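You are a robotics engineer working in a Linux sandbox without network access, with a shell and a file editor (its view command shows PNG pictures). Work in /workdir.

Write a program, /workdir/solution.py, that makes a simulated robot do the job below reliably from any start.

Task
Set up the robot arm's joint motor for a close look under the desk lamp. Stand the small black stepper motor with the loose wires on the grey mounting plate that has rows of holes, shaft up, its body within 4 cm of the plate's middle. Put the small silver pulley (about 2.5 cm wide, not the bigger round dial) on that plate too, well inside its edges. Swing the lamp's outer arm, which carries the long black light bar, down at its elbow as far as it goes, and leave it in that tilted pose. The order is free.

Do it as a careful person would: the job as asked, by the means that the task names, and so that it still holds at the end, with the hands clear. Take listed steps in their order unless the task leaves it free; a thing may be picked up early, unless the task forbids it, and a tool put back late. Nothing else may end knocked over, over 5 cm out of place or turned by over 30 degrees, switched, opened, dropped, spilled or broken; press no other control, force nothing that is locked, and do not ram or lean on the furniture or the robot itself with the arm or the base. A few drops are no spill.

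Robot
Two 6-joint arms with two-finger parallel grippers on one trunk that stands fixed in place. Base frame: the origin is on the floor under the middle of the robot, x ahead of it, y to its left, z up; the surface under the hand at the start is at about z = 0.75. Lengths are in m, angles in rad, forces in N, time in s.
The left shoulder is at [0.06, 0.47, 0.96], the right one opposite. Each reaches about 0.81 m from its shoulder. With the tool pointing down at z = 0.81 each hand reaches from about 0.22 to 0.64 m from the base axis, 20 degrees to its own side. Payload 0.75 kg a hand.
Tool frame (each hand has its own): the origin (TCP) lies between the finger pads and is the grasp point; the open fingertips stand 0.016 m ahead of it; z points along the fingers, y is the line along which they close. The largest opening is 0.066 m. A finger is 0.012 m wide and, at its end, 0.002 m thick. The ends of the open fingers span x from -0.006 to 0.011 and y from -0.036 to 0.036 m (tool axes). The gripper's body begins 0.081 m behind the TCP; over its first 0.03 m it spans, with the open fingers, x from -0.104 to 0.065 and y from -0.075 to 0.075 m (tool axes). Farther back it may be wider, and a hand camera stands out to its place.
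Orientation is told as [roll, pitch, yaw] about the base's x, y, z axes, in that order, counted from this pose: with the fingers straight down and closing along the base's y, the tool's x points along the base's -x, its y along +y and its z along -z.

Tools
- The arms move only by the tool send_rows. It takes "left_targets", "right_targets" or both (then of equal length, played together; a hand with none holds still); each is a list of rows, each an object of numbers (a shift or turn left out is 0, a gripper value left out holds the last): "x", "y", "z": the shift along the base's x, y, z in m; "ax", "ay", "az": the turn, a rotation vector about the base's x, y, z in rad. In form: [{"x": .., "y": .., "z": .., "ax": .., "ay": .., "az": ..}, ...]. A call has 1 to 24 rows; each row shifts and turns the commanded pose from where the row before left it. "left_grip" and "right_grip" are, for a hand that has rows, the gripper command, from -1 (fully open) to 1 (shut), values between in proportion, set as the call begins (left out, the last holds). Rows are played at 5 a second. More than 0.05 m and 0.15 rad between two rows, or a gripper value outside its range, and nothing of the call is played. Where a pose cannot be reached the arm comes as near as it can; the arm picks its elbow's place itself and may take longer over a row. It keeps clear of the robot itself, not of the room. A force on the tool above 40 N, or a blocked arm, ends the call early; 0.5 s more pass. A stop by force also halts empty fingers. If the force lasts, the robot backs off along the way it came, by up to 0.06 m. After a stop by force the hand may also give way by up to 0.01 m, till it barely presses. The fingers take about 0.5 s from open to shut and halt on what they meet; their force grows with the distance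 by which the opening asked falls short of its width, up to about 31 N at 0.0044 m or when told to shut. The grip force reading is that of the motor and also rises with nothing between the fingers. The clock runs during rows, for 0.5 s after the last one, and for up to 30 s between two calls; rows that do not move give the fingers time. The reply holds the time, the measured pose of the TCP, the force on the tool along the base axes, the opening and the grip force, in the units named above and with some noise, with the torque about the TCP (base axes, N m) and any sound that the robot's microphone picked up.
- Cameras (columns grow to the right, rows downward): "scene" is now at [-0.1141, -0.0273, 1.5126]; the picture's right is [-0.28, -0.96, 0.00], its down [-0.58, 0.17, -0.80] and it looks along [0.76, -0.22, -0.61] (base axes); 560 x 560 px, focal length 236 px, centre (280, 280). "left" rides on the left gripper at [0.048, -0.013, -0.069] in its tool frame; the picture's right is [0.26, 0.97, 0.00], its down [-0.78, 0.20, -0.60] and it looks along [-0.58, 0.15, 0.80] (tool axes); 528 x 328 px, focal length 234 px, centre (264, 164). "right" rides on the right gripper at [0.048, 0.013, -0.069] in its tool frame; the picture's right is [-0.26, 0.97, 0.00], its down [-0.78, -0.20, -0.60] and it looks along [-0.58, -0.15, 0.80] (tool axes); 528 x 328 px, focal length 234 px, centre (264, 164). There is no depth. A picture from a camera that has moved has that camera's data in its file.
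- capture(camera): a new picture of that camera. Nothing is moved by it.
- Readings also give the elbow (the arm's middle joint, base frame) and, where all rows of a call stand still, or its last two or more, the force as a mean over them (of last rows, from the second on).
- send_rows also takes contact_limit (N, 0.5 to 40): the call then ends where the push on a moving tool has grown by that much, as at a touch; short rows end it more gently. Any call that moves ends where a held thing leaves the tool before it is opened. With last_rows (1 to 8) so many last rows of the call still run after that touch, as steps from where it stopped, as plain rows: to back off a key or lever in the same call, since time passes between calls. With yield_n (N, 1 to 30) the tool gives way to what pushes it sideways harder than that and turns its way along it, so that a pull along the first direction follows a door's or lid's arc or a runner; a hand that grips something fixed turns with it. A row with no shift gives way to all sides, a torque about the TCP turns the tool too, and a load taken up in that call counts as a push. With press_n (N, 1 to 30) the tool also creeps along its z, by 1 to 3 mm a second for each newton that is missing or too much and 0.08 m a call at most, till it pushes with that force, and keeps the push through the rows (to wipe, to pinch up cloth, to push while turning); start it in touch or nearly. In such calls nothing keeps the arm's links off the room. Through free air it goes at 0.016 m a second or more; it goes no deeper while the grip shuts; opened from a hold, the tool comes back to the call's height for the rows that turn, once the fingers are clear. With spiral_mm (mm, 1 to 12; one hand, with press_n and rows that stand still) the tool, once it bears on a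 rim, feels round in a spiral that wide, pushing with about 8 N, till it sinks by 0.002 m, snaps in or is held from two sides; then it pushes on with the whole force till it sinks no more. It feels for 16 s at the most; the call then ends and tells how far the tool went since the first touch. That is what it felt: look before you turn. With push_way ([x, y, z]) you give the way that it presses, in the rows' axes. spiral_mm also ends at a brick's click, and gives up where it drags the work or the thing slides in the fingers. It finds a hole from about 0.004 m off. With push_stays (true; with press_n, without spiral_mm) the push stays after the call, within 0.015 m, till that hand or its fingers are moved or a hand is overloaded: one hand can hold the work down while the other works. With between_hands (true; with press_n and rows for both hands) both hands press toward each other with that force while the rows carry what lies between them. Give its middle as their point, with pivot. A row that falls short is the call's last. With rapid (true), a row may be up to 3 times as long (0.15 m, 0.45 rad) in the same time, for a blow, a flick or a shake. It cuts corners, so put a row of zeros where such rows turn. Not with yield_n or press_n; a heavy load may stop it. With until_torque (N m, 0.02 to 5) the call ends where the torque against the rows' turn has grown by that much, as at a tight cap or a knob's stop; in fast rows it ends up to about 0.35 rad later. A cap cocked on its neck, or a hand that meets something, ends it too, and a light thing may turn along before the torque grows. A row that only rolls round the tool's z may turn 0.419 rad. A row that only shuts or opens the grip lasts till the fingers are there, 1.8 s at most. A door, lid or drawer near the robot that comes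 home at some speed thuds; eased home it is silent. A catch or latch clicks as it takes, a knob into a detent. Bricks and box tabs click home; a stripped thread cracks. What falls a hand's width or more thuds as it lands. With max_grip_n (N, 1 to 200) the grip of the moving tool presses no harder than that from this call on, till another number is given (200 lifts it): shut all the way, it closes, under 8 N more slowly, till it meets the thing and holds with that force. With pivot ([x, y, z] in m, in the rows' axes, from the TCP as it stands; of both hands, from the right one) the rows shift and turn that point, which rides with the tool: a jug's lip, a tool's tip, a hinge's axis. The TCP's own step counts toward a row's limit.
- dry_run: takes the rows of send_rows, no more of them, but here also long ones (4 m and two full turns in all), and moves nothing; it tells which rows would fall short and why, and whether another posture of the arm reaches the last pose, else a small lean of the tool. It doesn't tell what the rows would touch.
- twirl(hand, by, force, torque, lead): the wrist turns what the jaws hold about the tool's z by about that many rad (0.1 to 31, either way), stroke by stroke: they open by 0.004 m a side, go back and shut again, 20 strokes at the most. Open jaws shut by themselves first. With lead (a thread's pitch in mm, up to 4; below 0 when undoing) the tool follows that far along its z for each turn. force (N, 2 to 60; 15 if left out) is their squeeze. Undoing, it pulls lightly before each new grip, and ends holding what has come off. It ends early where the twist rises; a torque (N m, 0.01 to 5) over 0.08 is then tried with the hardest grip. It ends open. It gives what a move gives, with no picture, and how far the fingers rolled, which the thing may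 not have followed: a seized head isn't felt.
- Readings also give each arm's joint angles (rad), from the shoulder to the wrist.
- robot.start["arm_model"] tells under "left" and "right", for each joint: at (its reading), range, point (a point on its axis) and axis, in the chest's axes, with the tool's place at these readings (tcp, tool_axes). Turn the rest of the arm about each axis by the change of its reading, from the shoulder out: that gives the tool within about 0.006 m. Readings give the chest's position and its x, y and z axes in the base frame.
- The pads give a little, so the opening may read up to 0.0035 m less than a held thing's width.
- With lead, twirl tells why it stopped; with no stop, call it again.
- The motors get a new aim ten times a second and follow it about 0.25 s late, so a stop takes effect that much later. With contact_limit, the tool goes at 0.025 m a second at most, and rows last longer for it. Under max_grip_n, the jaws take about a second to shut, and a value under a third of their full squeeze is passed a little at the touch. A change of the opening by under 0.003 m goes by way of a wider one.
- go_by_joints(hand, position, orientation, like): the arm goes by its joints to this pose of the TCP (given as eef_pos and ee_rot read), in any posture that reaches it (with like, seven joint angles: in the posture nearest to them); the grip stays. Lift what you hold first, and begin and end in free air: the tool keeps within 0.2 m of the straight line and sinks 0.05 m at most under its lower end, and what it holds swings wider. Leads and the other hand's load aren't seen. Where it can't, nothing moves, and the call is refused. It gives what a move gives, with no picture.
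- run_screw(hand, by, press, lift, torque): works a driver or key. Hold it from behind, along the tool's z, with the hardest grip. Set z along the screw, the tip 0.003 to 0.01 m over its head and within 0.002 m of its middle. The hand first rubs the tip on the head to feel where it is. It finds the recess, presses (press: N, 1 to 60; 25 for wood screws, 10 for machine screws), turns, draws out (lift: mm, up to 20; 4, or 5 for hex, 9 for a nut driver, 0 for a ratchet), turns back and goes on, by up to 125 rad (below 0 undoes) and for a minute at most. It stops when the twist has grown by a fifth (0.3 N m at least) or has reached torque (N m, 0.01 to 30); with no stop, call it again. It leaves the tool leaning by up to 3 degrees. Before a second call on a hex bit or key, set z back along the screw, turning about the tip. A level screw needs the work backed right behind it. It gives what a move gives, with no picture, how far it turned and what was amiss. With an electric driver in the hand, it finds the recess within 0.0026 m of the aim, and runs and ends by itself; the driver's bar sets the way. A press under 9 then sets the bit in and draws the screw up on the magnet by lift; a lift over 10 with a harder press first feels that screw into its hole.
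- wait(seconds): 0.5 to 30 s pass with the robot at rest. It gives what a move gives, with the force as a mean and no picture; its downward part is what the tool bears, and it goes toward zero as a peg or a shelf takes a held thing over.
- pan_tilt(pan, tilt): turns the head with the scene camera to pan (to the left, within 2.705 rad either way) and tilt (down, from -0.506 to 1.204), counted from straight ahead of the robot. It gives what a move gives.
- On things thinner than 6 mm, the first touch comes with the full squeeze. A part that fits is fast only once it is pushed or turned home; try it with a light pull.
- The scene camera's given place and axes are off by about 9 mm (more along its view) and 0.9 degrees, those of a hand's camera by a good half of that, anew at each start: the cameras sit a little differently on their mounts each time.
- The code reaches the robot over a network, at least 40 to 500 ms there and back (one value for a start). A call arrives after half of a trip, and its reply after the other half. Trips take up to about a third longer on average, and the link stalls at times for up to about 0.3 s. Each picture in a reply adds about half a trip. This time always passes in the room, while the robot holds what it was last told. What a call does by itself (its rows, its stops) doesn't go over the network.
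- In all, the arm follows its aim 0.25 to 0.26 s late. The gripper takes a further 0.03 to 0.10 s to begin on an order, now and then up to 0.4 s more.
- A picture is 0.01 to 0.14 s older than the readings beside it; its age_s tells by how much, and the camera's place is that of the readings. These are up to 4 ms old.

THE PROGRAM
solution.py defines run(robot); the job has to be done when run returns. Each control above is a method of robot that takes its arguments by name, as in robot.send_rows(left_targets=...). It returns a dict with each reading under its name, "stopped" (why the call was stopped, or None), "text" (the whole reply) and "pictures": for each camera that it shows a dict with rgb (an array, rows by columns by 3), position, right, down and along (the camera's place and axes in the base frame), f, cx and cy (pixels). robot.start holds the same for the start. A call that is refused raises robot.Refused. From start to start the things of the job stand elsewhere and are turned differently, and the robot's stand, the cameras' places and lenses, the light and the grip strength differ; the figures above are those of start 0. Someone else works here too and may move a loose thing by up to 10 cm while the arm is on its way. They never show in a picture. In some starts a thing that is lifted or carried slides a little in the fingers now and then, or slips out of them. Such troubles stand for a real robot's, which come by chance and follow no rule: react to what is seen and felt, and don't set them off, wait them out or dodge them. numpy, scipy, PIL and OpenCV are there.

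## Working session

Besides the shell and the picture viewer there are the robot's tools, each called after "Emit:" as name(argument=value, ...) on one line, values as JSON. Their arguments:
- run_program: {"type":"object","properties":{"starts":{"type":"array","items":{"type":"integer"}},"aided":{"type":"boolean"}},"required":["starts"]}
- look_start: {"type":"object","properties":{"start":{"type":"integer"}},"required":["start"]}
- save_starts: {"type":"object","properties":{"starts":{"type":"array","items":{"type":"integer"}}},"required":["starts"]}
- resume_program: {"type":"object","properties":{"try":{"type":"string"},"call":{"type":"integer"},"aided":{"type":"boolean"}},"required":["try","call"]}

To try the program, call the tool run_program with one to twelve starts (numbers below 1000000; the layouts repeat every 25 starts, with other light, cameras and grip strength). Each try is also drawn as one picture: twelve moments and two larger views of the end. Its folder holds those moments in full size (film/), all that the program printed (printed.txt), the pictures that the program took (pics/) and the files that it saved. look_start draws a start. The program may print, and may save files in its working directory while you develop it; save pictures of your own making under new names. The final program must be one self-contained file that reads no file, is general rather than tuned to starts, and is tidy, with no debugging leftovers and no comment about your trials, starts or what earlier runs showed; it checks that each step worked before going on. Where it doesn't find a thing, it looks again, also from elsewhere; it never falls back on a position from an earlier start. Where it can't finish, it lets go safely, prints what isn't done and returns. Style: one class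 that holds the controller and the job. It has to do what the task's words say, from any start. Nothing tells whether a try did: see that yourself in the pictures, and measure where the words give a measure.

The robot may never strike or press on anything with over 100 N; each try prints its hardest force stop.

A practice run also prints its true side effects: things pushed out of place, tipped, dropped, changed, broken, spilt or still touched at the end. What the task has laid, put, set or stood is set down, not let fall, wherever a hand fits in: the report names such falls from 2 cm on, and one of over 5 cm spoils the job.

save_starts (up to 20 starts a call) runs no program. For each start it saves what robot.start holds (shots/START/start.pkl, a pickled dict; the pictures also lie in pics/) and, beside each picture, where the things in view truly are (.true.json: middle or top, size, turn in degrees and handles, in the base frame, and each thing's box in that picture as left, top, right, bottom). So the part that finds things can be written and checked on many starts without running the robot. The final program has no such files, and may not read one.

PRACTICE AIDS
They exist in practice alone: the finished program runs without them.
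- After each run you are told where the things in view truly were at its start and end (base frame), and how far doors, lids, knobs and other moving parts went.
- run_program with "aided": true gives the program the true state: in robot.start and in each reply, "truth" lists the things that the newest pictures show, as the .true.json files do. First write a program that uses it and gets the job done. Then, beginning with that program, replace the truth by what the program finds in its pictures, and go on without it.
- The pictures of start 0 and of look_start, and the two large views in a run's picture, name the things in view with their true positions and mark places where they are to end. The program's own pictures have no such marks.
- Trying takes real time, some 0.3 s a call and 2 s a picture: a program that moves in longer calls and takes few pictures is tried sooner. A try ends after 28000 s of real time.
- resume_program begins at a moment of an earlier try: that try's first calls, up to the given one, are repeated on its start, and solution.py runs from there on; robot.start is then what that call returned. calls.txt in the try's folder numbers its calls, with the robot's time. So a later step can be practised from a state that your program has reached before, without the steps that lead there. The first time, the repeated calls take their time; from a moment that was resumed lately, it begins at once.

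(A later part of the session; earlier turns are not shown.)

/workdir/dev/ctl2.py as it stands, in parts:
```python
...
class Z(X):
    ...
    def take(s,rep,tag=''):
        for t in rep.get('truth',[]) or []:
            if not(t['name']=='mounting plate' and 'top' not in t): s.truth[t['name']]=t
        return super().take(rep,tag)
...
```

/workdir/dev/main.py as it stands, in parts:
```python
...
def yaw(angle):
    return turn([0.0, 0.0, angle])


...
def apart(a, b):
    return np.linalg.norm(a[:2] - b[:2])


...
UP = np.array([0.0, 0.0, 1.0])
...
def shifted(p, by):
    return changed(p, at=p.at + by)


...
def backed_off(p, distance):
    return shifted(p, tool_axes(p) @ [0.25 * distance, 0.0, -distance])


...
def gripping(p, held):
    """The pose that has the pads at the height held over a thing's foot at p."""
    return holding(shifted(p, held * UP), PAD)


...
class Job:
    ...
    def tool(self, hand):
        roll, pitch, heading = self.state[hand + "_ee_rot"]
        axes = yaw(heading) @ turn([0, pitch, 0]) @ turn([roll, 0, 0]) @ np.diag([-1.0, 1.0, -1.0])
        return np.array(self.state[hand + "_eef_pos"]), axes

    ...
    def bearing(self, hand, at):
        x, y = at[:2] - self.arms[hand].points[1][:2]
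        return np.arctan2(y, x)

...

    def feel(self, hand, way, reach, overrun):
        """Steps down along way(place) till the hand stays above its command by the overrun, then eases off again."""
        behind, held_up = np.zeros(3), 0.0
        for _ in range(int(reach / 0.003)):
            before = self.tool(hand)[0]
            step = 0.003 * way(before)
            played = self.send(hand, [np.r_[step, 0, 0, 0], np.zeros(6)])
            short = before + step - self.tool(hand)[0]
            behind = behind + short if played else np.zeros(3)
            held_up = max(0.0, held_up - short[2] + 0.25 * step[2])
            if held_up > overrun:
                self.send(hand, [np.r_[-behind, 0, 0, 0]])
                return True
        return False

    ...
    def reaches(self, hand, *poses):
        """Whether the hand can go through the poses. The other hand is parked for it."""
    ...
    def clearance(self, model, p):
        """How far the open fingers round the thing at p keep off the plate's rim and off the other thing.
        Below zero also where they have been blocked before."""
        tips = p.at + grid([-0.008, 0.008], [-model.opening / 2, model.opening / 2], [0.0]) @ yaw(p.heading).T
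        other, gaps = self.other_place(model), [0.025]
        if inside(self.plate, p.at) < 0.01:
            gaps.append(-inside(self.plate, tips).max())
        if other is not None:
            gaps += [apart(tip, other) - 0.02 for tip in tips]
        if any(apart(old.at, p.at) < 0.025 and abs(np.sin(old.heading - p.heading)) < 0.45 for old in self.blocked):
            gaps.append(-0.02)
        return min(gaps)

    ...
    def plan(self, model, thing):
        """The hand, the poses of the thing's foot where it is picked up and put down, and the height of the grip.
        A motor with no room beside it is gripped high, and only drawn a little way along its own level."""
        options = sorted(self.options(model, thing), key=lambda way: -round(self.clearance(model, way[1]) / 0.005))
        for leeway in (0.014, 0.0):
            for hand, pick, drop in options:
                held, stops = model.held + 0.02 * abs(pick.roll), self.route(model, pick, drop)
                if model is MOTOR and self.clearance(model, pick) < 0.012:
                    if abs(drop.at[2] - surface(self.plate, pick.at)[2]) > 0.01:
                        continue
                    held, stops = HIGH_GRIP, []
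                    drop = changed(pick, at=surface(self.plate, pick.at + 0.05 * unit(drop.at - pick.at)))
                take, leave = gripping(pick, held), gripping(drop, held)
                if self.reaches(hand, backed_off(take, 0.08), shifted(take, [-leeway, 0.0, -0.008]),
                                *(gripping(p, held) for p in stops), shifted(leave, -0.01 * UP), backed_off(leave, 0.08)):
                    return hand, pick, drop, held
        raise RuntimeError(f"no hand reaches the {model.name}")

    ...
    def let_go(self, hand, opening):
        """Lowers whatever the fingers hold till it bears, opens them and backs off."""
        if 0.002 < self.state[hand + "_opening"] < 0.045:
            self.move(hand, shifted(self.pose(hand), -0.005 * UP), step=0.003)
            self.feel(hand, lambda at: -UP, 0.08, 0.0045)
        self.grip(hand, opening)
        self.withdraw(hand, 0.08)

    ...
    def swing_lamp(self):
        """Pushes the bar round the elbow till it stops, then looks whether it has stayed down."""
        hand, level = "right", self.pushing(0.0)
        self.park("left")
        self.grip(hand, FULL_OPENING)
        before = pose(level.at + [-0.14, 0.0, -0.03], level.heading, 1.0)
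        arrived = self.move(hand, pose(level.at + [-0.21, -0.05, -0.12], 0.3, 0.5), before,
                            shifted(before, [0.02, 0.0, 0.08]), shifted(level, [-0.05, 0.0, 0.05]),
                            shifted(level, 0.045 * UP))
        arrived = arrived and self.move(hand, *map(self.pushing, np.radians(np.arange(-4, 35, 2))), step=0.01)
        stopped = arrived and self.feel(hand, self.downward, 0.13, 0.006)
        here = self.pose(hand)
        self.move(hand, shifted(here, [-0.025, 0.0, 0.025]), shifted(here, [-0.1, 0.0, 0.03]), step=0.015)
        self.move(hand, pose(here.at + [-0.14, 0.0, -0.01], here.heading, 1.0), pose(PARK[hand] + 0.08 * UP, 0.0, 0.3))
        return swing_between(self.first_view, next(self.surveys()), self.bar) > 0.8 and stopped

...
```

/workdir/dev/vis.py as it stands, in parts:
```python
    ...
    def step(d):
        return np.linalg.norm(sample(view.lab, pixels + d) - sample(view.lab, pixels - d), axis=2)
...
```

```bash
cd /workdir/dev; python - <<'EOF'
s=open('main.py').read()
def rep(a,b,n=1):
    global s
    assert s.count(a)==n,(a,s.count(a)); s=s.replace(a,b)
rep('''    def feel(self, hand, way, reach, overrun):
        """Steps down along way(place) till the hand stays above its command by the overrun, then eases off again."""''',
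'''    def feel(self, hand, way, reach, pace, overrun):
        """Steps down along way(place) till the hand has fallen behind that share of its pace by the overrun, then
        eases off again. Tells whether it met such a stop."""''')
rep('''            short = before + step - self.tool(hand)[0]
            behind = behind + short if played else np.zeros(3)
            held_up = max(0.0, held_up - short[2] + 0.25 * step[2])
''','''            moved = self.tool(hand)[0] - before
            behind = behind + step - moved if played else np.zeros(3)
            held_up = max(0.0, held_up + moved[2] - pace * step[2])
''')
rep("self.feel(hand, lambda at: -UP, 0.08, 0.0045)","self.feel(hand, lambda at: -UP, 0.08, 0.75, 0.0045)")
rep("self.feel(hand, self.downward, 0.13, 0.006)","self.feel(hand, self.downward, 0.15, 0.35, 0.0028)")
rep('''        if any(apart(old.at, p.at) < 0.025 and abs(np.sin(old.heading - p.heading)) < 0.45 for old in self.blocked):
            gaps.append(-0.02)
''','''        for old in self.blocked:
            if apart(old.at, p.at) < 0.025 and abs(np.sin(old.heading - p.heading)) < 0.45:
                gaps.append(-0.04 if abs(old.tilt - p.tilt) < 0.04 else -0.02)
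''')
rep('''        Below zero also where they have been blocked before."""''','''        Below zero also where they have failed before, and the more so with the same tilt."""''')
rep("for leeway in (0.014, 0.0):","for leeway in (0.025, 0.0):")
rep('''                if self.reaches(hand, backed_off(take, 0.08), shifted(take, [-leeway, 0.0, -0.008]),
                                *(gripping(p, held) for p in stops), shifted(leave, -0.01 * UP), backed_off(leave, 0.08)):
''','''                farther = shifted(take, yaw(self.bearing(hand, take.at)) @ [leeway, 0.0, -0.008])
                if self.reaches(hand, backed_off(take, 0.08), shifted(take, [-0.56 * leeway, 0.0, -0.008]), farther,
                                *(gripping(p, held) for p in stops), shifted(leave, -0.01 * UP),
                                backed_off(leave, 0.08)):
''')
open('main.py','w').write(s)
EOF
grep -n "def plan" -A24 main.py
```

```text
765:    def plan(self, model, thing):
766-        """The hand, the poses of the thing's foot where it is picked up and put down, and the height of the grip.
767-        A motor with no room beside it is gripped high, and only drawn a little way along its own level."""
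768-        options = sorted(self.options(model, thing), key=lambda way: -round(self.clearance(model, way[1]) / 0.005))
769-        for leeway in (0.025, 0.0):
770-            for hand, pick, drop in options:
771-                held, stops = model.held + 0.02 * abs(pick.roll), self.route(model, pick, drop)
772-                if model is MOTOR and self.clearance(model, pick) < 0.012:
773-                    if abs(drop.at[2] - surface(self.plate, pick.at)[2]) > 0.01:
774-                        continue
775-                    held, stops = HIGH_GRIP, []
776-                    drop = changed(pick, at=surface(self.plate, pick.at + 0.05 * unit(drop.at - pick.at)))
777-                take, leave = gripping(pick, held), gripping(drop, held)
778-                farther = shifted(take, yaw(self.bearing(hand, take.at)) @ [leeway, 0.0, -0.008])
779-                if self.reaches(hand, backed_off(take, 0.08), shifted(take, [-0.56 * leeway, 0.0, -0.008]), farther,
780-                                *(gripping(p, held) for p in stops), shifted(leave, -0.01 * UP),
781-                                backed_off(leave, 0.08)):
782-                    return hand, pick, drop, held
783-        raise RuntimeError(f"no hand reaches the {model.name}")
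784-
785-    def approach(self, hand, model, thing, pick, held):
786-        """Brings the open fingers round the thing by sight. Gives its state there; None if it has been moved or
787-        the fingers are blocked."""
788-        twist = pick.heading - thing[3]
789-        self.grip(hand, model.opening)
```

```bash
cd /workdir && cat dev/build.sh && wc -l dev/main.py && sed -n 1,330p dev/main.py
```

```text
cd /workdir/dev; if [ "$1" = final ]; then cp main.py ../solution.py; else cat main.py tail.py > ../solution.py; fi; python -m py_compile ../solution.py
927 dev/main.py
"""Stands the stepper motor and the small pulley on the mounting plate and swings the lamp's outer arm down.

The head camera finds the things roughly. The hand cameras, calibrated on their own fingertips, guide each grasp.
A state is [x, y, z, yaw, lean about x, lean about y] of a model. A pose is the TCP's place, the heading of the
fingers, their tilt forward from straight down and their roll to the side.
"""
from types import SimpleNamespace

import cv2
import numpy as np


# Geometry

def turn(vector):
    return cv2.Rodrigues(np.asarray(vector, float))[0]


def turn_vector(matrix):
    return cv2.Rodrigues(np.ascontiguousarray(matrix))[0].ravel()


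def yaw(angle):
    return turn([0.0, 0.0, angle])


def wrap(angle):
    return (angle + np.pi) % (2 * np.pi) - np.pi


def unit(vectors):
    return vectors / (np.linalg.norm(vectors, axis=-1, keepdims=True) + 1e-12)


def apart(a, b):
    return np.linalg.norm(a[:2] - b[:2])


def grid(*ranges):
    return np.stack(np.meshgrid(*ranges, indexing="ij"), -1).reshape(-1, len(ranges))


def circle(radius):
    angles = np.arange(24) * np.pi / 12
    return radius * np.c_[np.cos(angles), np.sin(angles)]


def octagon(half_x, half_y, cut):
    return np.vstack([grid([-1, 1], [-1, 1]) * half for half in ([half_x - cut, half_y], [half_x, half_y - cut])])


def prism(shape, *levels):
    return np.array([(x, y, z) for z in levels for x, y in shape])


def rotation(state):
    return turn([state[4], state[5], 0.0]) @ yaw(state[3])


def place(points, state):
    return points @ rotation(state).T + state[:3]


# The things, as convex parts of which the earlier hide the later. "held" is the height at which a thing is gripped.

UP = np.array([0.0, 0.0, 1.0])
UPRIGHT = (0.0, 0.0)
DESK_Z = 0.75
PLATE_HEIGHT = 0.016
PLATE_SIZE = np.array([0.207, 0.303])
PLATE_SHAPE = octagon(*PLATE_SIZE / 2, 0.008)
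PLATE = [prism(PLATE_SHAPE, 0.0), prism(PLATE_SHAPE, 0.0, -PLATE_HEIGHT)]
MOTOR_SHAPE = octagon(0.0176, 0.0176, 0.0036)
MOTOR = SimpleNamespace(
    name="motor", width=0.035, height=0.0315, held=0.017, opening=0.06, goal=np.array([-0.003, 0.0, 0.0]),
    yaws=np.arange(9) * np.pi / 18, face=[prism(circle(0.011), 0.0335), prism(MOTOR_SHAPE, 0.0315)],
    parts=[prism(circle(0.0025), 0.0335, 0.058), prism(circle(0.011), 0.0315, 0.0335), prism(MOTOR_SHAPE, 0.0315),
           prism(MOTOR_SHAPE, 0.0, 0.0315)])
PULLEY = SimpleNamespace(
    name="pulley", width=0.025, height=0.015, held=0.0155, opening=0.052, goal=np.array([-0.022, -0.083, 0.0]),
    yaws=[0.0], face=[prism(circle(0.0125), 0.015)],
    parts=[prism(circle(0.0125), 0.014, 0.015), prism(circle(0.0125), 0.0, 0.001)])
BAR = [prism(grid([-0.019, 0.019], [-0.1965, 0.1965]), -0.0055, 0.0055)]
BAR_TO_ELBOW = np.array([0.218, 0.0, 0.007])

# The robot. A joint rests off its command by an amount between LAG_FORTH and LAG_BACK, by the way it last moved.

PARK = {"left": np.array([0.27, 0.50, 0.98]), "right": np.array([0.27, -0.50, 0.98])}
JOINTS = [0, 1, 3, 4, 5, 6]
LAG_BACK = np.array([4, 36, 26, 5, 0, 5]) * 1e-3
LAG_FORTH = np.array([-4, -3, 7, -5, -13, -5]) * 1e-3
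LAG_RATE = np.array([2, 6, 3, 1, 2, 1])
FULL_OPENING = 0.066
PAD = np.array([0.0, 0.0, 0.01])
FINGER = np.array([(-0.0015, 0.0, 0.016), (0.0085, 0.0, 0.016), (0.0085, 0.001, 0.016),
                   (-0.0163, 0.0, -0.055), (0.0237, 0.0, -0.055), (0.0237, 0.029, -0.055)])
CARRY_HEIGHT = 0.034
HIGH_GRIP = 0.031


# Kinematics

def pose(at, heading, tilt, roll=0.0):
    return SimpleNamespace(at=np.array(at, float), heading=heading, tilt=tilt, roll=roll)


def changed(record, **fields):
    return SimpleNamespace(**{**vars(record), **fields})


def tool_axes(p):
    return yaw(p.heading) @ turn([p.roll, 0.0, 0.0]) @ turn([0.0, -p.tilt, 0.0]) @ np.diag([-1.0, 1.0, -1.0])


def shifted(p, by):
    return changed(p, at=p.at + by)


def leaning_out(at, heading, angle):
    """The pose in which the hand leans away from the robot's trunk by the angle."""
    return pose(at, heading, -angle * np.cos(heading), angle * np.sin(heading))


def backed_off(p, distance):
    return shifted(p, tool_axes(p) @ [0.25 * distance, 0.0, -distance])


def between(a, b, share):
    return pose(*(first + share * (last - first) for first, last in zip(vars(a).values(), vars(b).values())))


def holding(p, foot):
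    """The pose that brings the point foot, told in the tool's frame, to p."""
    return shifted(p, -tool_axes(p) @ foot)


def gripping(p, held):
    """The pose that has the pads at the height held over a thing's foot at p."""
    return holding(shifted(p, held * UP), PAD)


def fingers(opening):
    return [(FINGER + [0.0, opening / 2, 0.0]) * [1, side, 1] for side in (1, -1)]


def row(step):
    return dict(zip(("x", "y", "z", "ax", "ay", "az"), map(float, step)))


def arm_model(start, hand):
    model, chest = start["arm_model"][hand], np.array(start["chest position"])
    axes = np.array(model["axis"])[JOINTS]
    u, _, vt = np.linalg.svd(np.array(model["tool_axes"]).T)
    return SimpleNamespace(at=np.array(model["at"])[JOINTS], range=np.array(model["range"])[JOINTS],
                           points=np.array(model["point"])[JOINTS] + chest,
                           axes=unit(axes), tcp=np.array(model["tcp"]) + chest, tool=u @ vt)


def forward(arm, q):
    rot, shift, points, axes = np.eye(3), np.zeros(3), [], []
    for point, axis, angle in zip(arm.points, arm.axes, q - arm.at):
        points.append(rot @ point + shift)
        axes.append(rot @ axis)
        step = turn(axes[-1] * angle)
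        rot, shift = step @ rot, step @ (shift - points[-1]) + points[-1]
    tcp, axes = rot @ arm.tcp + shift, np.array(axes)
    return tcp, rot @ arm.tool, np.vstack([np.cross(axes, tcp - np.array(points)).T, axes.T])


def inverse(arm, target, q):
    axes = tool_axes(target)
    for _ in range(25):
        tcp, tool, jacobian = forward(arm, q)
        miss = np.r_[target.at - tcp, turn_vector(axes @ tool.T)]
        if np.abs(miss).max() < 5e-5:
            return q
        step = np.linalg.solve(jacobian.T @ jacobian + 1e-6 * np.eye(6), jacobian.T @ miss)
        q = q + step * min(1.0, 0.3 / np.abs(step).max())
    return None


def joint_path(arm, q, poses, step, margin=0.0):
    """Joint angles along the poses, or None where they come near a joint's limit or a singular posture."""
    path = []
    for a, b in zip(poses, poses[1:]):
        swing = np.linalg.norm([b.heading - a.heading, b.tilt - a.tilt, b.roll - a.roll])
        count = int(max(np.linalg.norm(b.at - a.at) / step, swing / (4 * step))) + 1
        for k in range(1, count + 1):
            before, q = q, inverse(arm, between(a, b, k / count), q)
            if q is None or np.abs(q - before).max() > 0.3 + 12 * step:
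                return None
            room = np.minimum(q - arm.range[:, 0], arm.range[:, 1] - q).min()
            if room < margin or q[2] < 0.3 + 3 * margin or abs(q[4]) < 0.05 + 2 * margin:
                return None
            path.append(q)
    return path


# Pictures and the fitting of models to their edges

def view_of(picture):
    lab = cv2.cvtColor(picture["rgb"].astype(np.float32) / 255, cv2.COLOR_RGB2Lab)
    return SimpleNamespace(lab=cv2.GaussianBlur(lab, (0, 0), 0.7), free=np.ones(lab.shape[:2], np.float32),
                           at=np.array(picture["position"], float),
                           axes=np.array([picture["right"], picture["down"], picture["along"]], float).T,
                           f=picture["f"], centre=np.array([picture["cx"], picture["cy"]]) - 0.5)


def seen_from(view, origin, axes):
    return changed(view, at=(view.at - origin) @ axes, axes=axes.T @ view.axes)


def shrunk(view, scale):
    lab, free = (cv2.resize(image, None, fx=scale, fy=scale, interpolation=cv2.INTER_AREA)
                 for image in (view.lab, view.free))
    return changed(view, lab=cv2.GaussianBlur(lab, (0, 0), 0.71 - 0.7 * scale), free=free, f=view.f * scale,
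                   centre=(view.centre + 0.5) * scale - 0.5)


def project(view, points):
    local = (points - view.at) @ view.axes
    return view.f * local[..., :2] / np.maximum(local[..., 2:], 1e-3) + view.centre


def sample(image, pixels):
    return np.concatenate([cv2.remap(image, pixels[k:k + 30000].astype(np.float32), None, cv2.INTER_LINEAR)
                           for k in range(0, len(pixels), 30000)])


def hull(view, points):
    """Which of the points outline them all in the picture, and their pixels."""
    pixels = project(view, points)
    order = cv2.convexHull(pixels.astype(np.float32), returnPoints=False).ravel()
    return order, pixels[order]


def outward(edges):
    return unit(np.stack([edges[..., 1], -edges[..., 0]], -1))


def outline(view, parts, state, spacing):
    """Points along the visible outlines of the parts, and short tangents at them, in the model's frame."""
    points, tangents, covers = [], [], []
    for part in parts:
        order, pixels = hull(view, place(part, state))
        edges, sides = np.roll(pixels, -1, 0) - pixels, part[np.roll(order, -1)] - part[order]
        ends = np.r_[0.0, np.cumsum(np.linalg.norm(edges, axis=1))]
        count = int(np.clip(ends[-1] / spacing, 8, 400))
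        along = np.interp((np.arange(count) + 0.5) / count * ends[-1], ends, np.arange(len(ends)))
        k = np.minimum(along.astype(int), len(order) - 1)
        on_edge = part[order[k]] + sides[k] * (along - k)[:, None]
        shown, keep = project(view, place(on_edge, state)), np.ones(count, bool)
        for corners, normals in covers:
            keep &= ((shown[:, None] - corners) * normals).sum(2).max(1) > 1.0
        covers.append((pixels, outward(edges)))
        points.append(on_edge[keep])
        tangents.append(sides[k][keep])
    return np.vstack(points), 1e-3 * unit(np.vstack(tangents))


def strength(step, contrast=10.0):
    return np.maximum(step, 0.0) ** 2 / (step ** 2 + contrast ** 2)


def peaks(places, scores, count, distance):
    scores = scores.copy()
    for _ in range(count):
        best = np.argmax(scores)
        yield best
        scores[np.linalg.norm(places - places[best], axis=1) < distance] = -np.inf


def edge_scores(view, parts, state, shifts, gap, spacing):
    """How much of the outline lies on edges of the picture, for each shift of the model."""
    points, tangents = outline(view, parts, state, spacing)
    pixels = project(view, place(points, state) + shifts[:, None])
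    normals = outward(project(view, place(points + tangents, state) + shifts[:, None]) - pixels)
    across, along = (np.linalg.norm(sample(view.lab, pixels + gap * way) - sample(view.lab, pixels - gap * way), axis=2)
                     for way in (normals, outward(normals)))
    free = sample(view.free, pixels) > 0.99
    return (strength(across - along) * free).sum(1) / np.maximum(free.sum(1), 0.75 * len(points))


def fit(view, parts, state, prior, spread, widths):
    """Pulls the outline onto the nearest edges, within ever fewer pixels. Gives the state and the share on edges."""
    state, spread = np.array(state, float), np.array(spread)
    for width in widths:
        points, tangents = outline(view, parts, state, 3.0)
        pixels = project(view, place(points, state))
        seen = sample(view.free, pixels[None])[0] > 0.99
        if seen.sum() < 12:
            return state, 0.0
        points, pixels = points[seen], pixels[seen]
        normals = outward(project(view, place(points + tangents[seen], state)) - pixels)
        reach = np.ceil(2.5 * width) + 1.5
        across = np.arange(-reach, reach + 0.1, 0.5)
        profile = sample(view.lab, pixels[:, None] + across[:, None] * normals[:, None])
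        step = np.linalg.norm(profile[:, 4:] - profile[:, :-4], axis=2)
        a, b, c = step[:, :-2], step[:, 1:-1], step[:, 2:]
        offset = across[3:-3] + np.clip(0.25 * (a - c) / np.minimum(a - 2 * b + c, -1e-6), -0.25, 0.25)
        belief = ((b > a) & (b >= c)) * strength(b, 9.0) * np.exp(-0.5 * (offset / width) ** 2)
        total = belief.sum(1) + 1e-9
        weight = np.sqrt(total / (total + 0.15)) / (2 * width)
        slopes = np.array([((project(view, place(points, state + d)) - pixels) * normals).sum(1) / 1e-5
                           for d in 1e-5 * np.eye(6)]).T
        misses = np.r_[(prior - state) / spread, (belief * offset).sum(1) / total * weight]
        state += np.linalg.lstsq(np.vstack([np.diag(1 / spread), slopes * weight[:, None]]), misses, rcond=None)[0]
    return state, belief.max(1).mean()


# Finding things with a hand's camera

def find_fingers(view, opening):
    """The state of the fingers in a view that is told in the tool's frame: the error of the camera's mount."""
    near_tips = np.zeros_like(view.free)
    cv2.circle(near_tips, project(view, 0.016 * UP).astype(int).tolist(), 165, 1, -1)
    view, parts, steps = changed(view, free=near_tips), fingers(opening), np.arange(-0.014, 0.0141, 0.002)
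    shifts = grid(steps, steps, steps)
    fits = [fit(view, parts, np.r_[shifts[k], 0, 0, 0], np.zeros(6), [0.005] * 3 + [0.006] * 3, (6, 4, 3, 2, 1.5, 1, 1))
            for k in peaks(shifts, edge_scores(view, parts, np.zeros(6), shifts, 4.0, 8.0), 4, 0.005)]
    state, support = max(fits, key=lambda found: found[1])
    return state if support > 0.65 else None


def is_silver_disc(view, state):
    """Tells the pulley's top from a washer, which has a hole, and from the motor's black boss."""
    middle, ring, around = (sample(view.lab, project(view, place(prism(circle(radius), PULLEY.height), state))[None])[0]
                            for radius in (0.002, 0.009, 0.02))
    plain = np.linalg.norm((middle.mean(0) - ring.mean(0))[1:]) < 10
    return plain and np.median(ring[:, 0]) > max(22.0, 0.4 * np.median(around[:, 0]))
```

```bash
cd /workdir && sed -n 330,660p dev/main.py
```

```text
    return plain and np.median(ring[:, 0]) > max(22.0, 0.4 * np.median(around[:, 0]))


def find(view, model, near, radius, leans, give=0.05):
    """The state of the thing within the radius of a place and within about give of one of the leans, or None."""
    distance = np.linalg.norm(view.at - near - model.height * UP)
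    coarse = shrunk(view, min(1.0, distance / view.f / 0.0008))
    steps = np.arange(-radius, radius, 2.5 * distance / coarse.f)
    shifts = grid(steps, steps, [0.0])
    shifts = shifts[np.linalg.norm(shifts, axis=1) < radius]
    turns = [(angle, *lean) for lean in leans for angle in model.yaws]
    scores = np.array([edge_scores(coarse, model.face, np.r_[near, angles], shifts, 2.5, 4.0) for angles in turns])
    spread, best, most = [0.03, 0.03, 0.01, 0.3, give, give], None, 0.5
    for k in peaks(shifts, scores.max(0), 5, 0.006):
        prior = np.r_[near + shifts[k], turns[scores[:, k].argmax()]]
        for deeper in (-0.04, 0.06):
            first = prior + np.r_[deeper * (prior[:3] + model.height * UP - view.at), 0, 0, 0]
            state, support = fit(coarse, model.parts, first, prior, spread, (3, 2.5, 2, 1.5, 1.2, 1, 1))
            if support > most and abs(state[2] - near[2]) < 0.03 and (model is MOTOR or is_silver_disc(view, state)):
                best, most = (state, prior), support
    return None if best is None else fit(view, model.parts, *best, spread, (1.5, 1.2, 1))[0]


def leans_like(state):
    return [state[4:]] if np.linalg.norm(state[4:]) > 0.2 else [UPRIGHT]


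def with_wires_ahead(view, state):
    """The motor's state with its yaw toward the side that the wires leave from, or None if that is unclear."""
    along, across = np.arange(0.03, 0.061, 0.002), np.arange(-0.011, 0.0111, 0.001)
    strip = grid(along, across, [0.016]).reshape(len(along), len(across), 3)
    strip[..., 1] += 0.003 + 0.24 * strip[..., 0]
    states, scores = [state + [0, 0, 0, quarter * np.pi / 2, 0, 0] for quarter in range(4)], []
    for turned in states:
        pixels = project(view, place(strip, turned))
        light = np.where(sample(view.free, pixels) > 0.99, sample(view.lab, pixels)[..., 0], np.nan)
        line = 1 - light[:, 5:-5] / np.maximum(np.minimum(light[:, :-10], light[:, 10:]), 10)
        scores.append(np.nan_to_num(line).clip(0, 0.3).mean(0).max())
    return states[np.argmax(scores)] if max(scores) > 0.06 + 1.5 * sorted(scores)[-2] else None


# Finding things with the head's camera

def from_above(view):
    """The desk as a map of 3 mm cells: their places, their colours and how unlike wood these are."""
    xs, ys = np.arange(0.12, 0.9, 0.003), np.arange(-0.62, 0.62, 0.003)
    places = grid(xs, ys, [DESK_Z + PLATE_HEIGHT]).reshape(len(xs), len(ys), 3)
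    lab = sample(view.lab, project(view, places))
    wood = np.median(lab[lab[..., 2] >= np.percentile(lab[..., 2], 55)], axis=0)
    return places, lab / wood[0], np.clip(2.8 - 4 * lab[..., 2] / wood[2], 0, 1)


def find_plate(view):
    places, lab, odd = from_above(view)
    grey = cv2.morphologyEx(((odd > 0.5) & (lab[..., 0] > 0.68)).astype(np.uint8), cv2.MORPH_OPEN, np.ones((9, 9)))
    cv2.drawContours(grey, cv2.findContours(grey, cv2.RETR_EXTERNAL, cv2.CHAIN_APPROX_SIMPLE)[0], -1, 1, -1)
    grey = cv2.morphologyEx(grey, cv2.MORPH_OPEN, cv2.getStructuringElement(cv2.MORPH_ELLIPSE, (25, 25)))
    count, labels = cv2.connectedComponents(grey)
    best, most = None, 0.55
    for label in range(1, count):
        middle, size, angle = cv2.minAreaRect(places[labels == label][:, :2].astype(np.float32))
        if np.abs(np.sort(size) - PLATE_SIZE).max() < 0.04:
            angle = wrap(2 * np.radians(angle + 90 * (size[0] > size[1]))) / 2
            first = np.r_[middle, DESK_Z + PLATE_HEIGHT, angle, 0, 0]
            state, support = fit(view, PLATE, first, first, [0.05, 0.05, 0.004, 0.1, 0.01, 0.01], (3, 2, 1.5, 1, 0.8))
            if support > most:
                best, most = np.r_[state[:2], first[2], state[3], 0, 0], support
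    return best


def inside(plate, places):
    """How far places lie inside the plate's edges; below zero outside."""
    return (PLATE_SIZE / 2 - np.abs((places - plate[:3]) @ yaw(plate[3]))[..., :2]).min(-1)


def surface(plate, at):
    return np.r_[at[:2], DESK_Z + PLATE_HEIGHT * (inside(plate, at[:3]) > 0)]


def leans_at(plate, at):
    """How a thing near the place may stand: upright or, with one side on the plate's rim, leaning away from it."""
    local = (at - plate[:3]) @ yaw(plate[3])
    side = np.argmin(PLATE_SIZE / 2 - np.abs(local[:2]))
    on_rim = 0.45 * np.cross(UP, yaw(plate[3])[:, side] * np.sign(local[side]))[:2]
    return [UPRIGHT, on_rim] if abs(inside(plate, at)) < 0.05 else [UPRIGHT]


def ring_mean(image, inner, outer):
    radii = np.linalg.norm(grid(*[np.arange(-17, 18) * 0.003] * 2), axis=1).reshape(35, 35)
    ring = (radii >= inner) & (radii < outer)
    return cv2.filter2D(image, -1, ring / ring.sum())


def spots(view, model, plate):
    """The places of lone patches with the thing's size and shade, on the desk or the plate; the likeliest first."""
    places, lab, odd = from_above(view)
    light = np.clip(130 * lab[..., 0], 0, 255).astype(np.uint8)
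    dark = np.clip(6.8 - 8 * (light / np.maximum(cv2.medianBlur(light, 31), 90.0)), 0, 1)
    depth = inside(plate, places)
    bluer = np.clip(16 * (np.median(lab[depth > 0][:, 2]) - lab[..., 2]) - 0.6, 0, 1)
    odd = np.where(depth > 0.008, np.maximum(bluer, dark), odd * (depth < -0.012))
    dark = dark * odd
    if model is MOTOR:
        scores = 0.6 * ring_mean(odd, 0, 0.018) + 0.4 * ring_mean(dark, 0, 0.022) - 1.5 * ring_mean(odd, 0.035, 0.05)
    else:
        scores = ring_mean(odd - dark, 0, 0.011) - ring_mean(dark, 0, 0.015) - 1.5 * ring_mean(odd, 0.022, 0.035)
    places, scores, found = places.reshape(-1, 3), scores.ravel(), []
    for k in peaks(places, scores, 3, 0.04):
        if scores[k] > 0.3:
            level = surface(plate, places[k])[2] + (0.014 if model is MOTOR else 0.011)
            ray = places[k] - view.at
            found.append(surface(plate, view.at + ray * (level - view.at[2]) / ray[2]))
    return found


def bar_scores(view, state, shifts, gap):
    """How well the lamp's bar, at each shift, covers something black on a lighter ground. Its ends count most."""
    points, tangents = outline(view, BAR, state, 2.5)
    pixels = project(view, place(points, state) + shifts[:, None])
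    across = gap * outward(project(view, place(points + tangents, state)) - project(view, place(points, state)))
    outer, inner = (sample(view.lab[..., 0].copy(), pixels + way) for way in (across, -across))
    weights = np.where(np.abs(tangents[:, 1]) < 5e-4, 6.0, 1.0)
    return strength(outer - inner) * (inner < 25) @ weights / weights.sum()


def find_bar(view, plate):
    wide, fine = np.arange(-0.25, 0.251, 0.02), np.arange(-0.04, 0.041, 0.005)
    above, shifts = plate + np.r_[0.5 * UP, 0, 0, 0], grid(wide, wide, np.arange(-0.2, 0.2, 0.006))
    likely = peaks(shifts, bar_scores(view, above, shifts, 2.0), 4, 0.06)
    shifts = np.vstack([shifts[k] + grid(fine, fine, fine) for k in likely])
    scores = bar_scores(view, above, shifts, 1.5)
    first = above + np.r_[shifts[scores.argmax()], 0, 0, 0]
    state = fit(view, BAR, first, first, [0.03, 0.03, 0.03, 0.015, 0.015, 0.01], (1.5, 1, 1, 0.8, 0.8))[0]
    return np.r_[state[:4], 0, 0] if scores.max() > 0.6 else None


def swung(bar, angle):
    """The bar's state once the lamp's outer arm has swung down by the angle."""
    axis = yaw(bar[3]) @ [0.0, -angle, 0.0]
    arm = yaw(bar[3]) @ BAR_TO_ELBOW
    return np.r_[bar[:3] + arm - turn(axis) @ arm, bar[3], axis[:2]]


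def swing_between(before, after, bar):
    """The largest angle at which the bar has newly appeared in the later of two views, or 0."""
    top = grid(np.arange(-0.016, 0.017, 0.004), np.arange(-0.19, 0.191, 0.005), [0.0055])
    angles = np.radians(np.arange(15, 70))
    points = np.array([place(top, swung(bar, angle)) for angle in angles])
    old, new = (sample(view.lab, project(view, points)) for view in (before, after))
    scores = strength(np.linalg.norm(new - old, axis=2)).mean(1)
    return angles[scores > 0.85 * scores.max()].max() if scores.max() > 0.2 else 0.0


class Job:
    """Moves the arms, looks, and does the job step by step."""

    def __init__(self, robot):
        self.robot = robot
        self.state = dict(robot.start)
        self.arms = {hand: arm_model(robot.start, hand) for hand in PARK}
        self.lag = {hand: np.array([0, 2, 7, 0, 0, 0]) * 1e-3 for hand in PARK}
        self.mounts = dict.fromkeys(PARK)
        self.scene_shift = np.zeros(3)
        self.plate = self.bar = self.first_view = None
        self.places = {}
        self.blocked = []
        self.done = dict.fromkeys(("pulley", "motor", "lamp"), False)

    # Moving

    def joints(self, hand):
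        return np.array(self.state[hand + "_joint angles"])[JOINTS]

    def tool(self, hand):
        roll, pitch, heading = self.state[hand + "_ee_rot"]
        axes = yaw(heading) @ turn([0, pitch, 0]) @ turn([roll, 0, 0]) @ np.diag([-1.0, 1.0, -1.0])
        return np.array(self.state[hand + "_eef_pos"]), axes

    def in_tool(self, hand, at):
        origin, axes = self.tool(hand)
        return (at - origin) @ axes

    def bearing(self, hand, at):
        x, y = at[:2] - self.arms[hand].points[1][:2]
        return np.arctan2(y, x)

    def hands_for(self, at):
        return sorted(PARK, key=lambda hand: apart(at, self.arms[hand].points[1]) - 0.04 * (hand == "right"))

    def pose(self, hand):
        at, axes = self.tool(hand)
        radial = self.bearing(hand, at)
        heading = radial + wrap(np.arctan2(-axes[0, 1], axes[1, 1]) - radial)
        roll = np.arcsin(axes[2, 1])
        ahead, _, up = axes[:, 2] @ yaw(heading) @ turn([roll, 0.0, 0.0])
        return pose(at, heading, np.arctan2(ahead, -up), roll)

    def send(self, hand, steps, **options):
        rows = []
        for step in steps:
            count = int(max(np.linalg.norm(step[:3]) / 0.049, np.linalg.norm(step[3:]) / 0.149)) + 1
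            rows += [row(step / count)] * count
        for first in range(0, len(rows), 24):
            self.state.update(self.robot.send_rows(**{hand + "_targets": rows[first:first + 24]}, **options))
            if self.state["stopped"]:
                return False
        return True

    def move(self, hand, *targets, step=0.03):
        """Goes through the poses, leading each joint by its lag. Tells whether the hand arrived."""
        arm, q = self.arms[hand], self.joints(hand)
        path = joint_path(arm, q, [self.pose(hand), *targets], step)
        if path is None:
            return False
        lag, steps = self.lag[hand], []
        command = forward(arm, q - lag)
        for before, after in zip([q] + path, path):
            lag = np.clip(lag - LAG_RATE * (after - before), LAG_FORTH, LAG_BACK)
            aim = forward(arm, after - lag)
            steps.append(np.r_[aim[0] - command[0], turn_vector(aim[1] @ command[1].T)])
            command = aim
        played = self.send(hand, steps)
        if len(path) <= 4:
            moved = self.joints(hand) - q
            stuck = np.clip(lag + self.joints(hand) - path[-1], LAG_FORTH, LAG_BACK)
            lag = np.where(moved > 0.004, LAG_FORTH, np.where(moved < -0.004, LAG_BACK, stuck))
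        self.lag[hand] = lag
        return played and np.linalg.norm(self.tool(hand)[0] - targets[-1].at) < 0.03

    def feel(self, hand, way, reach, pace, overrun):
        """Steps down along way(place) till the hand has fallen behind that share of its pace by the overrun, then
        eases off again. Tells whether it met such a stop."""
        behind, held_up = np.zeros(3), 0.0
        for _ in range(int(reach / 0.003)):
            before = self.tool(hand)[0]
            step = 0.003 * way(before)
            played = self.send(hand, [np.r_[step, 0, 0, 0], np.zeros(6)])
            moved = self.tool(hand)[0] - before
            behind = behind + step - moved if played else np.zeros(3)
            held_up = max(0.0, held_up + moved[2] - pace * step[2])
            if held_up > overrun:
                self.send(hand, [np.r_[-behind, 0, 0, 0]])
                return True
        return False

    def grip(self, hand, opening):
        self.send(hand, [np.zeros(6)] * 3, **{hand + "_grip": 1 - 2 * opening / FULL_OPENING})

    def holds(self, hand, model):
        return abs(self.state[hand + "_opening"] - model.width) < 0.005

    def withdraw(self, hand, distance):
        here = self.pose(hand)
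        return self.move(hand, backed_off(here, distance), step=0.015) or \
            self.move(hand, shifted(self.pose(hand), distance * UP), step=0.015)

    def park(self, hand):
        for _ in range(3):
            here = self.pose(hand)
            if np.linalg.norm(here.at - PARK[hand]) < 0.04:
                return
            raised = shifted(here, UP * max(0.0, 0.87 - here.at[2]))
            self.move(hand, raised, pose(PARK[hand], 0.0, 0.0), step=0.035) or self.withdraw(hand, 0.04)
        raise RuntimeError(f"the {hand} hand can't get back")

    def reaches(self, hand, *poses):
        """Whether the hand can go through the poses. The other hand is parked for it."""
        poses = [self.pose(hand), *poses]
        if joint_path(self.arms[hand], self.joints(hand), poses, 0.05, 0.06) is None:
            return False
        self.park("left" if hand == "right" else "right")
        poses[1:] = [between(a, b, share) for a, b in zip(poses, poses[1:]) for share in (0.5, 1.0)]
        rows = [row(np.r_[b.at - a.at, turn_vector(tool_axes(b) @ tool_axes(a).T)]) for a, b in zip(poses, poses[1:])]
        return "fall short" not in self.robot.dry_run(**{hand + "_targets": rows})["text"]

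    # Looking

    def look(self, hand, picture=None):
        """A view from the hand's camera, corrected by where it sees the fingers, which are masked out."""
        (origin, axes), opening = self.tool(hand), self.state[hand + "_opening"]
        view = seen_from(view_of(picture or self.robot.capture(camera=hand)["pictures"][hand]), origin, axes)
        if self.mounts[hand] is None and opening > 0.045:
            self.mounts[hand] = find_fingers(view, opening)
        if self.mounts[hand] is not None:
            view = seen_from(view, self.mounts[hand][:3], rotation(self.mounts[hand]))
        for finger in fingers(opening):
            cv2.fillConvexPoly(view.free, hull(view, finger)[1].astype(np.int32), 0)
        view.free = cv2.erode(view.free, np.ones((9, 9)), borderValue=0)
        return seen_from(view, -origin @ axes, axes.T)

    def surveys(self):
        """Views from the head with the hands out of the way: ahead first and, if more are wanted, from other pans."""
        for hand in PARK:
            self.park(hand)
        pan, tilt = self.robot.start["head pan, tilt"]
        for aside in (0.0, 0.35, -0.35):
            if abs(self.state["head pan, tilt"][0] - pan - aside) > 0.1:
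                self.state.update(self.robot.pan_tilt(pan=pan + aside, tilt=tilt))
            view = view_of(self.robot.capture(camera="scene")["pictures"]["scene"])
            yield changed(view, at=view.at + self.scene_shift)

    def find_fixtures(self):
        for view in self.surveys():
            if self.plate is None:
                self.plate = find_plate(view)
            if self.plate is not None:
                for model in (PULLEY, MOTOR):
                    for at in spots(view, model, self.plate)[:1]:
                        self.places[model.name] = at
                self.bar, self.first_view = find_bar(view, self.plate), view
            if self.bar is not None:
                return
        raise RuntimeError("the plate wasn't found" if self.plate is None else "the lamp wasn't found")

    def inspect(self, model, near):
        """Looks for the thing round a place with a hand's camera, from up to three sides."""
        for aside, distance in ((0.0, 0.13), (0.7, 0.16), (-0.7, 0.16)):
            poses = ((hand, backed_off(pose(near + 0.02 * UP, self.bearing(hand, near) + aside, tilt), distance))
                     for hand in self.hands_for(near) for tilt in (0.0, 0.15, 0.3, 0.45, 0.6))
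            hand, p = next(((hand, p) for hand, p in poses if self.reaches(hand, p)), (None, None))
            if hand and self.move(hand, p, step=0.035):
                view = self.look(hand)
                thing = find(view, model, near, 0.13, leans_at(self.plate, near))
                if thing is not None and model is MOTOR:
                    thing = with_wires_ahead(view, thing)
                if thing is not None:
                    self.places[model.name] = surface(self.plate, thing)
                    return thing
        return None

    def locate(self, model):
```

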